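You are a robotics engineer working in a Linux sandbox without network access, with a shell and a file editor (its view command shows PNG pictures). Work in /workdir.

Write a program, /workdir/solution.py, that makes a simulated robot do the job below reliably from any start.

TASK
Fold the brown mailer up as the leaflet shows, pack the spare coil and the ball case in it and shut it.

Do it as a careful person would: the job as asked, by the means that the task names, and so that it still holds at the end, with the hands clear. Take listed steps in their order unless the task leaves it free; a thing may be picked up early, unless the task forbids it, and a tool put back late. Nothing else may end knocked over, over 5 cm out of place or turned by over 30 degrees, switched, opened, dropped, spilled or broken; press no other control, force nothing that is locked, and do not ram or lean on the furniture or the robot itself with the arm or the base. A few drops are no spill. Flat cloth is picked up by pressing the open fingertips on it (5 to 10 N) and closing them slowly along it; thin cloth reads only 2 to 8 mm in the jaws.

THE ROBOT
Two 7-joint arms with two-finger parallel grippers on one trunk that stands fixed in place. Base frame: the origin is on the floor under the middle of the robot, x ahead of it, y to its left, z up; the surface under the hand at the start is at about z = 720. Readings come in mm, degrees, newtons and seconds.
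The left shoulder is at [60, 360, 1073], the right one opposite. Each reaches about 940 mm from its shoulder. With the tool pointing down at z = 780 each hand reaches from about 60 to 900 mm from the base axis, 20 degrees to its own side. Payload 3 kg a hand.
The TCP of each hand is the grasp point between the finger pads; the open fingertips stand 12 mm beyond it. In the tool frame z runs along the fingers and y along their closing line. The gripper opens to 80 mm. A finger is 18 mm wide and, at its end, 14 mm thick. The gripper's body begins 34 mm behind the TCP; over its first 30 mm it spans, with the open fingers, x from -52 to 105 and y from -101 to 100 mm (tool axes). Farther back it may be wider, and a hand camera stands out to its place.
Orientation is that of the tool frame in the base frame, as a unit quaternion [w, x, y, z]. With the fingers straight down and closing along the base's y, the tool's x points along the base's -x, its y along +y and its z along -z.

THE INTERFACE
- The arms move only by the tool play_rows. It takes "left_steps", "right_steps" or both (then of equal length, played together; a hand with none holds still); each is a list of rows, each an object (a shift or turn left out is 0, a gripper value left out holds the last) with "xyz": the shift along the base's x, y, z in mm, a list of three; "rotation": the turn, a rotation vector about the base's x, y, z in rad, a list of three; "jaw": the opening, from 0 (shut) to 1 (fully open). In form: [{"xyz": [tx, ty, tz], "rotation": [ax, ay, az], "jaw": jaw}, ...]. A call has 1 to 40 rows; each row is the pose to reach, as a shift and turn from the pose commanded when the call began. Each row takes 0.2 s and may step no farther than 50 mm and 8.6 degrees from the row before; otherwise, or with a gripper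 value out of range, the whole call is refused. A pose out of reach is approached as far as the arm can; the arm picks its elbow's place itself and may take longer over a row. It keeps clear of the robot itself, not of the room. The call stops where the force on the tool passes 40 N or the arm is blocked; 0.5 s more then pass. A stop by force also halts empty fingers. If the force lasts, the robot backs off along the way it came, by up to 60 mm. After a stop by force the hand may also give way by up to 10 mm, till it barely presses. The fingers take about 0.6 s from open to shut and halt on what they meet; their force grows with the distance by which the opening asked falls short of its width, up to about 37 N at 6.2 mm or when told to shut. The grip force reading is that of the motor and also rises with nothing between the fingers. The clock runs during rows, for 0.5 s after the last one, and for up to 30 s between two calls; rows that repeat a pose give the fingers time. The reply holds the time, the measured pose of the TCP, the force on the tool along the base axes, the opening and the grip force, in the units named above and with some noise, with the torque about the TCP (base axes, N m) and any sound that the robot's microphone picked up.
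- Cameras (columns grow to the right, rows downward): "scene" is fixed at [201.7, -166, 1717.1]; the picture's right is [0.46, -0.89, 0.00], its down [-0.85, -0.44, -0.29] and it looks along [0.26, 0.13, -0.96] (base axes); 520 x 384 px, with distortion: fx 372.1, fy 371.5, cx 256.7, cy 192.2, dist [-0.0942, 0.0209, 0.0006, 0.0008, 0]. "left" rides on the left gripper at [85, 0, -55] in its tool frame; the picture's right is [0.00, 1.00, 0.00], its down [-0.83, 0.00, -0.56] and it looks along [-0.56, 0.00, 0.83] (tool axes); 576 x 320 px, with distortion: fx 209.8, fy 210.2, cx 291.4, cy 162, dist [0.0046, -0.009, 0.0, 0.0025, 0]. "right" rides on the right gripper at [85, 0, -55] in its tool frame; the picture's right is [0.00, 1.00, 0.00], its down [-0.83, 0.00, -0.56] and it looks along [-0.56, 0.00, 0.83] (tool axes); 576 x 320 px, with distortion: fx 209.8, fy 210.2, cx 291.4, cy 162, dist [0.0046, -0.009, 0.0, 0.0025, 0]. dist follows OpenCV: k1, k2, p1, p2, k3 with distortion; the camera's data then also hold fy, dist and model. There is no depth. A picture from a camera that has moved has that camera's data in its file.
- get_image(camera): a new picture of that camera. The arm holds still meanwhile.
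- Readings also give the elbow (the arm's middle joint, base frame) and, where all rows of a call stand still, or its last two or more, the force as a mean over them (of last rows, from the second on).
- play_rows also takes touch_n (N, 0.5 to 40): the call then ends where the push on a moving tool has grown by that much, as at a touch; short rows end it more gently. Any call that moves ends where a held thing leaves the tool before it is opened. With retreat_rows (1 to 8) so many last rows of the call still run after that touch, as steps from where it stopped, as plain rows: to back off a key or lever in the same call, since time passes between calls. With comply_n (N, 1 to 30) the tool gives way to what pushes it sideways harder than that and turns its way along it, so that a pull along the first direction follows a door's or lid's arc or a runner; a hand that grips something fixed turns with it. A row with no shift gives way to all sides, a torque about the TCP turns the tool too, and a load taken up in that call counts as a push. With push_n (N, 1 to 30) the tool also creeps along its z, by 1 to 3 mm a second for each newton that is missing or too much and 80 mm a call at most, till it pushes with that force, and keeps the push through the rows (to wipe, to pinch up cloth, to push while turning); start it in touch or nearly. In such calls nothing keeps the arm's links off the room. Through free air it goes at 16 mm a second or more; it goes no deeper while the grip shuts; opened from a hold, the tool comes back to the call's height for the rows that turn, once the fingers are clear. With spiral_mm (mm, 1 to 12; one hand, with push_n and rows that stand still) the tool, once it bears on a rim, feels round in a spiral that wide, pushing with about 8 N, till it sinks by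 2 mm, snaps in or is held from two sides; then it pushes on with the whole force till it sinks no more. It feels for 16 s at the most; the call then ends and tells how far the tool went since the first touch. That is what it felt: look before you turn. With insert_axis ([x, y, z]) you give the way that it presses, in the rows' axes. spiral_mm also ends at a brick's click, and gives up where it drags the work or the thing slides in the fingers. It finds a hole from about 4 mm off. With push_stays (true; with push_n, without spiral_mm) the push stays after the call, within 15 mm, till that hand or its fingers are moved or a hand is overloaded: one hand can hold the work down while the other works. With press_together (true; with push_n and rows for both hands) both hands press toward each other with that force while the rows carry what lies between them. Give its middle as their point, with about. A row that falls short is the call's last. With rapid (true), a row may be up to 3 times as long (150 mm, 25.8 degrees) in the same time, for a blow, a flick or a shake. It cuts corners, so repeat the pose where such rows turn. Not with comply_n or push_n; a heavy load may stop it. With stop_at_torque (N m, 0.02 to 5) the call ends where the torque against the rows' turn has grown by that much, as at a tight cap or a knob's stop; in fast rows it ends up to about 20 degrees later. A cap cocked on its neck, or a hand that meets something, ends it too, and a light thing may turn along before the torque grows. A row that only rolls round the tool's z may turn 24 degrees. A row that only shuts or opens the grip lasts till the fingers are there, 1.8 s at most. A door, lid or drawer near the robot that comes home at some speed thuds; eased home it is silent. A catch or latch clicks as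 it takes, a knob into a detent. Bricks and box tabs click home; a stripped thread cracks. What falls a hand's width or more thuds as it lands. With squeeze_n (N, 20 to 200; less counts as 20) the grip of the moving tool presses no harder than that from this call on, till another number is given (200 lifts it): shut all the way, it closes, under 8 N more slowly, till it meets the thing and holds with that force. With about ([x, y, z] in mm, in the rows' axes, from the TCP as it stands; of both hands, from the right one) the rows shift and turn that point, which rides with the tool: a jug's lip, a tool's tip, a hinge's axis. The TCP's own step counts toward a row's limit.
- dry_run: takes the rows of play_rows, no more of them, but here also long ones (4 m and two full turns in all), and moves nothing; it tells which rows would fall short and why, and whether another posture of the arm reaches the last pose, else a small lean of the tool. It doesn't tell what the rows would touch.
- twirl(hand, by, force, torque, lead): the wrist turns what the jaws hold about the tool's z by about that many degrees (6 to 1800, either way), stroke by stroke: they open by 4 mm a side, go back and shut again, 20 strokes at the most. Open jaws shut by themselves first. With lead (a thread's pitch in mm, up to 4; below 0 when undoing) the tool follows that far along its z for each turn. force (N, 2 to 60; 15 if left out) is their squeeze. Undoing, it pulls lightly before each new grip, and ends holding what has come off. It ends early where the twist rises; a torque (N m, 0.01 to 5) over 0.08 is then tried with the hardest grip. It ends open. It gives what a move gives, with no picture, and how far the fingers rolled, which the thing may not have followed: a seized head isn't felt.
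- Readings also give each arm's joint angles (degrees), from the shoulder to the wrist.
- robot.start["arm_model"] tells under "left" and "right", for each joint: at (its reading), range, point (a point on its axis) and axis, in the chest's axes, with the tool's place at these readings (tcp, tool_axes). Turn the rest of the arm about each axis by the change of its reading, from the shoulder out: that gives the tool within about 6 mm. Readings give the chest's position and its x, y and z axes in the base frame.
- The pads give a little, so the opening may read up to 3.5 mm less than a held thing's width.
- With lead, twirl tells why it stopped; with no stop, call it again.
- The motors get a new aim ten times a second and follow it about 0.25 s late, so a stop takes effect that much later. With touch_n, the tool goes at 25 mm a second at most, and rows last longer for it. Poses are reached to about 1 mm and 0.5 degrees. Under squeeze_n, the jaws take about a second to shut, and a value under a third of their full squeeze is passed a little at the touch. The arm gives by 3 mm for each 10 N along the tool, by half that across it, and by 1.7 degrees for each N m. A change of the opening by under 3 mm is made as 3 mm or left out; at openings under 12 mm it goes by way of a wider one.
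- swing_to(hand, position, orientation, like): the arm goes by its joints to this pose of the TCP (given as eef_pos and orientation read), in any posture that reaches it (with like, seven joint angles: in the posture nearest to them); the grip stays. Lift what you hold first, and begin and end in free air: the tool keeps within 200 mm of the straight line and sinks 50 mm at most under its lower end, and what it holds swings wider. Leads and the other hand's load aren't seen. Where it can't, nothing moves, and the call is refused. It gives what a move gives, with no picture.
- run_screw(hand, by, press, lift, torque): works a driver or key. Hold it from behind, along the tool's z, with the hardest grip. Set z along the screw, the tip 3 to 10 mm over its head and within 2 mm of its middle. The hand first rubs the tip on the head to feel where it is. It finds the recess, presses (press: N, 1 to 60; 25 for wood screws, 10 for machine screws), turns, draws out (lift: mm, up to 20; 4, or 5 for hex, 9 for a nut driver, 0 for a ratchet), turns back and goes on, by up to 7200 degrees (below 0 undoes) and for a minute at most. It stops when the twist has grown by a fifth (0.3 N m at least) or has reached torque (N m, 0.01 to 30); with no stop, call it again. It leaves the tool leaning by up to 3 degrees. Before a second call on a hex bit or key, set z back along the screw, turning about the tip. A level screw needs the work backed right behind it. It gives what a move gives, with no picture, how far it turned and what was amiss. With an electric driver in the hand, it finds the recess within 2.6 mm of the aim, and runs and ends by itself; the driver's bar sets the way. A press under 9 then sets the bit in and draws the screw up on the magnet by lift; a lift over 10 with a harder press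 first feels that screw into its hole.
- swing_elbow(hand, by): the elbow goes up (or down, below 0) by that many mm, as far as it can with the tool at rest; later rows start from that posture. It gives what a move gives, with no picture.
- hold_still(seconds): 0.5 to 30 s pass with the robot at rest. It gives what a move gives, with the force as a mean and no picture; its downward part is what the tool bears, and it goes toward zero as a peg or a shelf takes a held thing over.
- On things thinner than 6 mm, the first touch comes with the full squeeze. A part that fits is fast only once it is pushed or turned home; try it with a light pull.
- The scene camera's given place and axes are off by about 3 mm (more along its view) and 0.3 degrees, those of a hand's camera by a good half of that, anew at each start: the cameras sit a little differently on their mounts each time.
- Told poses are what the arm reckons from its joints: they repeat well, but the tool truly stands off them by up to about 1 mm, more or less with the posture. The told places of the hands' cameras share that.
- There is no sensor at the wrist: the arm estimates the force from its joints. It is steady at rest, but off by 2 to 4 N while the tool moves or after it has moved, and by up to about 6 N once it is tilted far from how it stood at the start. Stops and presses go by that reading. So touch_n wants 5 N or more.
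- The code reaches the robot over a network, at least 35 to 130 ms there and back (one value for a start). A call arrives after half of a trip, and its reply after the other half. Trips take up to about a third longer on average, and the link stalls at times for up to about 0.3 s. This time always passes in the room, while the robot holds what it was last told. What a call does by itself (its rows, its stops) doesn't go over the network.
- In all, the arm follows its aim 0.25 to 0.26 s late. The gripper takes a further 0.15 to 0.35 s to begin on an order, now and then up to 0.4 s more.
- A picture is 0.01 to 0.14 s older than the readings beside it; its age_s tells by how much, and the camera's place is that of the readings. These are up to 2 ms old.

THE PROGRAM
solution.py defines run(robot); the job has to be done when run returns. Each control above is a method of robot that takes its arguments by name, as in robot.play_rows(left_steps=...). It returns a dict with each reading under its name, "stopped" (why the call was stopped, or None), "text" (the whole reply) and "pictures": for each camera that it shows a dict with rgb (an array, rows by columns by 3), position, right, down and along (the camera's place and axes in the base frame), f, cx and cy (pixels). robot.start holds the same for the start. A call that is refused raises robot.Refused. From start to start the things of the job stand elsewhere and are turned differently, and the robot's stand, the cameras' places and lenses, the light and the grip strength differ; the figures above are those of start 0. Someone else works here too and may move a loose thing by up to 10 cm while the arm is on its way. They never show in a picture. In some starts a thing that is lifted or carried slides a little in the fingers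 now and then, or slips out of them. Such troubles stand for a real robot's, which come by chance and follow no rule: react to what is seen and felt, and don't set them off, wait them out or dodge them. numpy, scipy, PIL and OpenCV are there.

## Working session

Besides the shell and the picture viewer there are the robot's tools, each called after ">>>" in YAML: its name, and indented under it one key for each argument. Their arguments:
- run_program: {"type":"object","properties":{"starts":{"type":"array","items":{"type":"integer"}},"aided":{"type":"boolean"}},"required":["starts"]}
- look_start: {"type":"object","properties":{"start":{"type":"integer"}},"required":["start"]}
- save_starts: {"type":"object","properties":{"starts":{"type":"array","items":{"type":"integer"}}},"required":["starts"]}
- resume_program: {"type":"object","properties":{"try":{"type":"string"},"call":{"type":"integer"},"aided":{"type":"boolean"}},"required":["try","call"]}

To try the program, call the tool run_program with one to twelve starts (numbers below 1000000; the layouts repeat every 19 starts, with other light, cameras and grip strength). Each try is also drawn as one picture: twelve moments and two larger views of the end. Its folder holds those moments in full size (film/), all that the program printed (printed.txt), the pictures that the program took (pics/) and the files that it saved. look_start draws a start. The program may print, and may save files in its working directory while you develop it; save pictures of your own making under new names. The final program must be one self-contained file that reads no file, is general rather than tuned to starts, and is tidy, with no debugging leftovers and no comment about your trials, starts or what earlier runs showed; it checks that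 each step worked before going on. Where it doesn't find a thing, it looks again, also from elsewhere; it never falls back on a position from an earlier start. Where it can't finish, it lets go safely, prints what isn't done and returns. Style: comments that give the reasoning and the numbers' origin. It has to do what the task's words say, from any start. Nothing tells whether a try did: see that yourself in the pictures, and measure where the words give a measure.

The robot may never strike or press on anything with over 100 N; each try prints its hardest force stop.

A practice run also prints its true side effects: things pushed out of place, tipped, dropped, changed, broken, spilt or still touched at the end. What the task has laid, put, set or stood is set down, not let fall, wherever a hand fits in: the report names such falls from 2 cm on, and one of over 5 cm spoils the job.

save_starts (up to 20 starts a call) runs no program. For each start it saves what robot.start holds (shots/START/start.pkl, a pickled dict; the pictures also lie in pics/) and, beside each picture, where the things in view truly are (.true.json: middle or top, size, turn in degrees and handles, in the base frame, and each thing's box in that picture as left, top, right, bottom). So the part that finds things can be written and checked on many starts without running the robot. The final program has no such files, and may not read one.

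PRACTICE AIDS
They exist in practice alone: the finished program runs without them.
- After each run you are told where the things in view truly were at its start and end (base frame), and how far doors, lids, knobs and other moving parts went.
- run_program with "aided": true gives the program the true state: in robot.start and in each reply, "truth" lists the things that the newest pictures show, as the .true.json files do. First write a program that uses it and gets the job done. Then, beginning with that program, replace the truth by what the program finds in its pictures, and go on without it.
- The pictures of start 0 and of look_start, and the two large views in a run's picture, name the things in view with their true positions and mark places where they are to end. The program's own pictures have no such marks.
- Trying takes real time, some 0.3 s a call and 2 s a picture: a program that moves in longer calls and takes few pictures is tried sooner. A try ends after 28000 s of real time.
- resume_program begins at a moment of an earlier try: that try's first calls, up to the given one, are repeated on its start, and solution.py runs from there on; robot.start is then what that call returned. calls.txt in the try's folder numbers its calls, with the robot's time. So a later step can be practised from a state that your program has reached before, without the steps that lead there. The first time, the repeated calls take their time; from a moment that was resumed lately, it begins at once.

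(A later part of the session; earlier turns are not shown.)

```bash
cd /workdir; cp solution.py dev/solution_v3.py; md5sum solution.py; sed -n 1,420p solution.py
```

```text
e428e5eacd12d960568a0121a7437313  solution.py
"""Fold the brown mailer up, pack the spare coil and the ball case in it, and shut it.

The hand cameras find the blank, and the hands slide it to a place between the arms. From then on one hand works a
crease while the other holds the mailer. After each step a model of the mailer is fitted to new pictures, which tells
where it lies and whether the crease has taken; if not, the step is repeated.

Card springs back: a crease that is held for ten seconds keeps about 0.6 of its angle. So a panel that has to stand
by itself is bent to about 150 degrees, while there is still room for that.

Units are mm, degrees, newtons and seconds, and heights count from the table. The mailer's own frame has its origin
in the middle of the base, x toward the right hand's side and y toward the lid. A crease's angle is 0 when flat.
"""
import re
from collections import namedtuple
from contextlib import suppress
from itertools import takewhile

import cv2
import numpy as np
from scipy.spatial.transform import Rotation

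# The robot, from its description.
TABLE = 720.0
SHOULDER = {"left": np.array([60.0, 360.0]), "right": np.array([60.0, -360.0])}
TIP = 12.0  # the fingertips stand this far beyond the TCP
HALF_FINGER = 9.0  # half a finger's width
FINGER = 14.0  # a finger's thickness

SIDE = {"left": -1, "right": 1}  # the sign of x on that hand's side of the mailer
SIDE_HAND = {-1: "left", 1: "right"}
OTHER = {"left": "right", "right": "left"}

# The blank, as measured flat from crease to crease. A hinge is a crease's distance from the blank's middle line.
CARD = 2.8
HALF_BASE_X, HALF_BASE_Y = 88.3, 52.4
WALL, LID, TUCK = 61.0, 102.0, 55.0
WALL_TOP, INNER_WALL, HALF_INNER_WALL, TAB = 6.6, 57.0, 48.5, 3.5
EAR_HINGE, EAR = 85.0, 48.5
WING_HINGE = 77.0
EAR_OUTLINE = ((0, 2.6), (EAR, 2.6), (EAR, 41), (27, 58.4), (0, 58.4))
WING_OUTLINE = ((0, 3), (15, 6), (23, 10), (38, 25), (48, 42), (53, 60), (53, 77), (0, 97))
TUCK_OUTLINE = ((73, 0), (73, 39), (68, 50), (57, TUCK))

# The coil is a disc, and the case is a block of the same height.
COIL, CASE_LENGTH, CASE_WIDTH, ITEM_HEIGHT = 50.0, 56.0, 40.0, 18.0


class Trouble(Exception):
    """A step did not go as planned."""


def vec(*values):
    return np.array(values, float)


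def heading(degrees):
    return vec(np.cos(np.radians(degrees)), np.sin(np.radians(degrees)))


def turned(v, degrees):
    c, s = heading(degrees)
    v = np.asarray(v, float)
    return np.stack([c * v[..., 0] - s * v[..., 1], s * v[..., 0] + c * v[..., 1]], -1)


def wrap(degrees, middle=0.0):
    """The same angle, within half a turn of the middle."""
    return (degrees - middle + 180) % 360 - 180 + middle


def corner_drop(lean):
    """How far the low corner of a leaning fingertip lies below the tip's middle."""
    return HALF_FINGER * np.sin(np.radians(lean))


class Pose:
    """A pose of a hand, in terms that suit work on a table.

    xy and z place the TCP. camera is the bearing of the side that the camera is on; the fingers close across it.
    lean points the way that the wrist leans from upright, and its length is the angle. jaw is an opening to set on
    the way there.
    """

    def __init__(self, xy, z, camera, lean=(0, 0), jaw=None):
        self.xy, self.z, self.camera = np.array(xy, float), float(z), float(camera)
        self.lean, self.jaw = np.array(lean, float), jaw

    @classmethod
    def of(cls, xy, z, rotation):
        up = -rotation.apply([0, 0, 1])
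        angle = np.degrees(np.arccos(np.clip(up[2], -1, 1)))
        lean = up[:2] * angle / max(np.hypot(*up[:2]), 1e-9)
        side = (cls(xy, z, 0, lean).rotation().inv() * rotation).apply([1, 0, 0])
        return cls(xy, z, -np.degrees(np.arctan2(side[1], side[0])), lean)

    def but(self, **changes):
        return Pose(**{**vars(self), **changes})

    def position(self):
        return vec(*self.xy, TABLE + self.z)

    def rotation(self):
        tilt = Rotation.from_rotvec(vec(-self.lean[1], self.lean[0], 0), degrees=True)
        return tilt * Rotation.from_euler("xz", [180, self.camera], degrees=True)

    def backed(self, distance):
        """The pose drawn back along the fingers."""
        back = -distance * self.rotation().apply([0, 0, 1])
        return self.but(xy=self.xy + back[:2], z=self.z + back[2])

    def on_tip(self):
        """The pose that puts the fingertips, not the TCP, at this place."""
        return self.backed(TIP)

    def toward(self, other, part):
        ends = zip((self.xy, self.z, self.camera, self.lean), (other.xy, other.z, other.camera, other.lean))
        return Pose(*(a + (b - a) * part for a, b in ends), other.jaw)


class Frame:
    """A place and a turn on the table. point and pose lead out of the frame, local and local_pose into it."""

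    def __init__(self, xy=(0, 0), yaw=0.0):
        self.xy, self.yaw = np.array(xy, float), float(yaw)

    @classmethod
    def of(cls, state):
        return cls((state["x"], state["y"]), state["yaw"])

    def state(self):
        return {"x": self.xy[0], "y": self.xy[1], "yaw": wrap(self.yaw)}

    def point(self, xy):
        return self.xy + turned(xy, self.yaw)

    def local(self, xy):
        return turned(np.asarray(xy) - self.xy, -self.yaw)

    def pose(self, pose):
        return pose.but(xy=self.point(pose.xy), camera=pose.camera + self.yaw, lean=turned(pose.lean, self.yaw))

    def local_pose(self, pose):
        return pose.but(xy=self.local(pose.xy), camera=pose.camera - self.yaw, lean=turned(pose.lean, -self.yaw))


ROOM = Frame()


class Arms:
    """Leads the hands through lists of poses, and keeps the latest readings and what each hand was last told."""
    MOST_ROWS = 40  # in one call of play_rows

    def __init__(self, robot):
        self.robot, self.reading = robot, robot.start
        self.aim = {hand: self.measured(hand) for hand in SIDE}
        self.jaw = dict.fromkeys(SIDE)
        self.clicks = 0

    def record(self, reading):
        self.reading = reading
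        self.clicks += reading["text"].count("click")

    def measured(self, hand, frame=ROOM):
        x, y, z = self.reading[hand + "_eef_pos"]
        rotation = Rotation.from_quat(np.roll(self.reading[hand + "_orientation"], -1))
        return frame.local_pose(self.in_range(hand, Pose.of((x, y), z - TABLE, rotation)))

    def width(self, hand):
        return self.reading[hand + "_gripper_width"]

    def at(self, hand, frame=ROOM):
        return frame.local_pose(self.aim[hand])

    def lag(self, hand, frame=ROOM):
        """How far the hand is held back from its aim, which is a finer gauge than the force reading."""
        return self.measured(hand, frame).position() - self.at(hand, frame).position()

    def give(self, hand):
        """Millimetres of lag for each newton. The joints are the springs, so it grows with the reach: 0.4 at 500."""
        return np.linalg.norm(self.aim[hand].xy - SHOULDER[hand]) / 1250

    @staticmethod
    def mid_wrist(hand, xy):
        """The camera's bearing with the last joint in the middle of its range, which is 164 degrees either way."""
        dx, dy = xy - SHOULDER[hand]
        return np.degrees(np.arctan2(dy, dx)) - SIDE[hand] * 135

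    def in_range(self, hand, pose):
        """The pose with its bearing so written that turning toward it never passes the last joint's stop."""
        return pose.but(camera=wrap(pose.camera, self.mid_wrist(hand, pose.xy)))

    def rows(self, paths, frame, step, turn):
        """The paths cut into rows of at most step mm and turn degrees, with the hands keeping pace."""
        rows = {hand: [] for hand in paths}
        now = {hand: self.aim[hand] for hand in paths}
        for i in range(max(map(len, paths.values()))):
            goal = {hand: self.in_range(hand, frame.pose(path[min(i, len(path) - 1)])) for hand, path in paths.items()}
            count = 1
            for hand in paths:
                a, b = now[hand], goal[hand]
                angle = np.hypot(b.camera - a.camera, np.linalg.norm(b.lean - a.lean))
                count = max(count, np.linalg.norm(b.position() - a.position()) / step, angle / turn)
            count = int(np.ceil(count - 1e-6))
            for hand in paths:
                rows[hand] += [now[hand].toward(goal[hand], k / count) for k in range(1, count + 1)]
            now = goal
        return rows

    def row(self, hand, pose):
        start = self.aim[hand]
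        row = {"xyz": (pose.position() - start.position()).tolist(),
               "rotation": (pose.rotation() * start.rotation().inv()).as_rotvec().tolist()}
        # An order to shut that is given again makes shut fingers open for a moment, so only changes are sent.
        if pose.jaw not in (None, self.jaw[hand]):
            row["jaw"], self.jaw[hand] = pose.jaw / 80, pose.jaw
        return row

    def move(self, paths, frame=ROOM, step=40.0, turn=8.0, knocks=3, yielding=False, **options):
        """Lead each hand through its list of poses. step and turn set the speed: they are made in 0.2 s.

        A fingertip that chatters on something hard can trip the robot's 40 N stop, so the move goes on after up to
        knocks such stops. yielding is for card that is meant to slide between the fingers, which the robot reports
        as a held thing lost.
        """
        passing = "passed its limit|left the tool" if yielding else "passed its limit"
        rows = self.rows(paths, frame, step, turn)
        while any(rows.values()):
            batch = {hand: rows[hand][:self.MOST_ROWS] for hand in rows}
            steps = {hand + "_steps": [self.row(hand, pose) for pose in batch[hand]] for hand in batch}
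            self.record(self.robot.play_rows(**steps, **options))
            stop = self.reading["stopped"]
            if not stop and "out of reach" not in self.reading["text"]:
                for hand in batch:
                    self.aim[hand], rows[hand] = batch[hand][-1].but(jaw=None), rows[hand][self.MOST_ROWS:]
                continue
            # After a stop the robot takes the measured poses of both hands as its aims, which ends any press.
            resting = {hand: [self.aim[hand]] for hand in SIDE if hand not in rows}
            self.aim = {hand: self.measured(hand) for hand in SIDE}
            row = re.search(r"row (\d+).*(%s)" % passing, stop or "")
            if not row or not knocks:
                raise Trouble(stop or "a hand could not reach its place")
            knocks -= 1
            if resting:
                self.move(resting, step=2, knocks=knocks)
            done = max(int(row.group(1)) - 2, 0)  # the arm is a good row behind its aim
            self.jaw.update(dict.fromkeys(rows))
            rows = self.rows({hand: rows[hand][done:] for hand in rows}, ROOM, step, turn)

    def travel(self, goals, frame=ROOM, height=110.0):
        """Up, across and down again. 110 carries the fingertips well over the mailer's walls."""
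        paths = {}
        for hand, goal in goals.items():
            now = self.at(hand, frame)
            paths[hand] = [now.but(z=max(now.z, height)), goal.but(z=max(goal.z, height)), goal]
        self.move(paths, frame)

    def swing(self, hand, pose):
        """Go to a pose by the joints, ending with the elbow up. Rows alone let it drift aside and into the wall."""
        pose = self.in_range(hand, pose.but(jaw=None))
        dx, dy = pose.xy - SHOULDER[hand]
        # The joint angles of an upright arm with its fingers down. Each 7 mm below 330 pitch it by a degree.
        pitch = (330 - pose.z) / 7
        roll = -45 - SIDE[hand] * (pose.camera - self.mid_wrist(hand, pose.xy))
        upright = vec(SIDE[hand] * np.degrees(np.arctan2(dy, dx)), pitch - 10, 0, 137, 0, 57 - pitch, roll)
        self.record(self.robot.swing_to(hand=hand, position=pose.position().tolist(), like=upright.tolist(),
                                        orientation=np.roll(pose.rotation().as_quat(), 1).tolist()))
        self.aim[hand] = self.measured(hand) if self.reading["stopped"] else pose

    def grip(self, hand, jaw, **options):
        """Set the opening, and return what it came to."""
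        self.move({hand: [self.aim[hand].but(jaw=jaw)]}, **options)
        return self.width(hand)

    def pinch(self, hand, force=200):
        """Shut the fingers on a sheet of card, which reads 2 to 3 mm. A force of 200 means all that they have."""
        if self.grip(hand, 0, squeeze_n=force) < 1:
            raise Trouble("there is no card between the fingers")

    def wait(self, seconds):
        self.record(self.robot.hold_still(seconds=seconds))

    def snapshot(self, hand):
        """What a View is made from: a picture from the hand's camera, where its fingers were, and the hand."""
        picture = self.robot.get_image(camera=hand)["pictures"][hand]
        return picture, finger_shape(self.measured(hand), self.width(hand)), hand


# Shapes. A shape is a list of convex solids, each given by its corners in the room. A state is a dict of x, y and yaw,
# and for the mailer also of the angle of each crease, under the name of the panel that hangs on it.

def list_panels():
    """name: (parent, a point of its crease, direction from the crease outward, outline), all in the flat blank."""
    def band(x, near, far):
        return [(-x, near), (x, near), (x, far), (-x, far)]

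    def side_band(y, width):
        return np.fliplr(band(y, 0, width))

    lid, tuck = HALF_BASE_Y + WALL, HALF_BASE_Y + WALL + LID
    top, inner = HALF_BASE_X + WALL, HALF_BASE_X + WALL + WALL_TOP
    panels = {
        "base": (None, (0, 0), (0, 1), band(HALF_BASE_X, -HALF_BASE_Y, HALF_BASE_Y)),
        "front wall": ("base", (0, -HALF_BASE_Y), (0, -1), band(EAR_HINGE, -HALF_BASE_Y, -lid)),
        "back wall": ("base", (0, HALF_BASE_Y), (0, 1), band(EAR_HINGE, HALF_BASE_Y, lid)),
        "lid": ("back wall", (0, lid), (0, 1), band(WING_HINGE, lid, tuck)),
        "tuck flap": ("lid", (0, tuck), (0, 1), [(s * x, tuck + y) for s in (-1, 1) for x, y in TUCK_OUTLINE]),
    }
    for hand, side in SIDE.items():
        for name, parent, x, y, outline in (
                ("front ear", "front wall", EAR_HINGE, -HALF_BASE_Y, vec(1, -1) * EAR_OUTLINE),
                ("back ear", "back wall", EAR_HINGE, HALF_BASE_Y, EAR_OUTLINE),
                ("wing", "lid", WING_HINGE, lid, WING_OUTLINE),
                ("outer wall", "base", HALF_BASE_X, 0, side_band(HALF_BASE_Y, WALL)),
                ("wall top", hand + " outer wall", top, 0, side_band(HALF_BASE_Y, WALL_TOP)),
                ("inner wall", hand + " wall top", inner, 0, side_band(HALF_INNER_WALL, INNER_WALL + TAB))):
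            panels[hand + " " + name] = (parent, (side * x, y), (side, 0), vec(side, 1) * (vec(x, y) + outline))
    return panels


PANELS = list_panels()
CREASES = list(PANELS)[1:]


def prism(outline, low, high):
    return np.array([(x, y, z) for z in (low, high) for x, y in outline])


def rectangle(length, width):
    return [(x * length / 2, y * width / 2) for x, y in ((-1, -1), (1, -1), (1, 1), (-1, 1))]


def set_on_table(solids, state):
    frame = Frame.of(state)
    return [np.column_stack([frame.point(solid[:, :2]), TABLE + solid[:, 2]]) for solid in solids]


def mailer_shape(state):
    """Every panel, turned about its own crease and carried along by its parent."""
    motions, solids = {None: np.eye(4)}, []
    for name, (parent, (x, y), (dx, dy), outline) in PANELS.items():
        fold, pivot = np.eye(4), vec(x, y, CARD / 2)
        fold[:3, :3] = cv2.Rodrigues(np.radians(state.get(name, 0)) * vec(dy, -dx, 0))[0]
        fold[:3, 3] = pivot - fold[:3, :3] @ pivot
        motion = motions[name] = motions[parent] @ fold
        solids.append(prism(outline, 0, CARD) @ motion[:3, :3].T + motion[:3, 3])
    return set_on_table(solids, state)


def coil_shape(state):
    return set_on_table([prism([COIL / 2 * heading(a) for a in range(0, 360, 20)], 0, ITEM_HEIGHT)], state)


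def case_shape(state):
    return set_on_table([prism(rectangle(CASE_LENGTH, CASE_WIDTH), 0, ITEM_HEIGHT)], state)


def finger_shape(pose, opening):
    """The two fingers of a hand, 2 mm too large all round. They slant outward toward the gripper's body."""
    profile = ((-2, 14), (17, 14), (-2, -10), (32, -28), (15, -36))
    corners = np.array([(x, opening / 2 + y, z) for x in (-11, 11) for y, z in profile])
    return [pose.position() + pose.rotation().apply(corners * (1, side, 1)) for side in (-1, 1)]


# Pictures.

class View:
    """One picture, with maps that say how much each pixel looks like the table, card, coil or case.

    The maps "card" and "thing" run from -1 on the table to 1 on the thing, so that an edge is where they cross 0.
    Where nothing can be told they are 0.
    """

    def __init__(self, picture, fingers, hand, table_edge=None):
        self.camera, self.hand = picture, hand
        rgb = cv2.GaussianBlur(picture["rgb"].astype(np.float32), (0, 0), 0.7) + 1
        # Colours are taken as log ratios to green, less those of the green table in the same picture,
        # which cancels shadows and the camera's cast.
        hue = np.log(rgb[..., [0, 2]] / rgb[..., [1]])
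        green = (hue[..., 0] < -0.12) & (hue[..., 1] < -0.03) & (rgb[..., 1] > 40)
        if green.sum() < 500:
            green = np.ones_like(green)
        red, blue = np.moveaxis(hue - np.median(hue[green], 0), -1, 0)
        light = rgb[..., 1] / np.median(rgb[..., 1][green])
        # On that scale card is (0.36, -0.135), grey is (0.21, 0.13) and the case's orange has a red above 0.7.
        # The coil is a grey darker than the table, and the case's label a lighter one.
        self.maps = {
            "table": np.clip(2 - np.hypot(red, blue) / 0.07, 0, 1),
            "card": np.clip(5.26 * red - 0.8 * blue - 1, -1, 1) * (red < 0.7),
            "coil": np.clip((0.8 - light) / 0.15, 0, 1) * np.clip(blue / 0.04, 0, 1) * (red < 0.4),
            "case": np.clip(np.maximum((red - 0.5) / 0.2, (light - 1.1) / 0.15 * (blue > 0)), 0, 1),
            "thing": np.clip(np.hypot(red, blue) / 0.13 - 1, -1, 1),
        }
        for values in self.maps.values():
            values[self.mask(fingers)] = 0
        if table_edge:
            # The floor is as brown as the card, so whatever shows beyond the table's front edge counts for nothing.
            floor = np.array([(table_edge - x, y, TABLE) for x in (0, 60, 400) for y in range(-1000, 1001, 50)])
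            self.maps["card"][self.mask([floor[self.depth(floor) > 50]])] = 0

    def depth(self, points):
        return (points - self.camera["position"]) @ self.camera["along"]

    def pixels(self, points):
        """Where points of the room show, by OpenCV's lens model."""
        camera = self.camera
        depth = np.maximum(self.depth(points), 1)
        x, y = ((points - camera["position"]) @ camera[axis] / depth for axis in ("right", "down"))
        k1, k2, p1, p2, k3 = camera["dist"]
        # The model does not hold far outside the picture, so its terms are bounded there.
        r2, bx, by = np.minimum(x * x + y * y, 3), np.clip(x, -2, 2), np.clip(y, -2, 2)
        gain = 1 + r2 * (k1 + r2 * (k2 + r2 * k3))
        u = camera["cx"] + camera["f"] * (x * gain + 2 * p1 * bx * by + p2 * (r2 + 2 * bx ** 2))
        v = camera["cy"] + camera["fy"] * (y * gain + 2 * p2 * bx * by + p1 * (r2 + 2 * by ** 2))
        # cx and cy count from the picture's corner, which lies half a pixel before the first pixel's middle.
        return np.clip(np.stack([u, v], -1) - 0.5, -9000, 9000)

    def sample(self, name, pixels):
        if not pixels.size:
            return pixels[..., 0]
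        return cv2.remap(self.maps[name], pixels.astype(np.float32), None, cv2.INTER_LINEAR)
```

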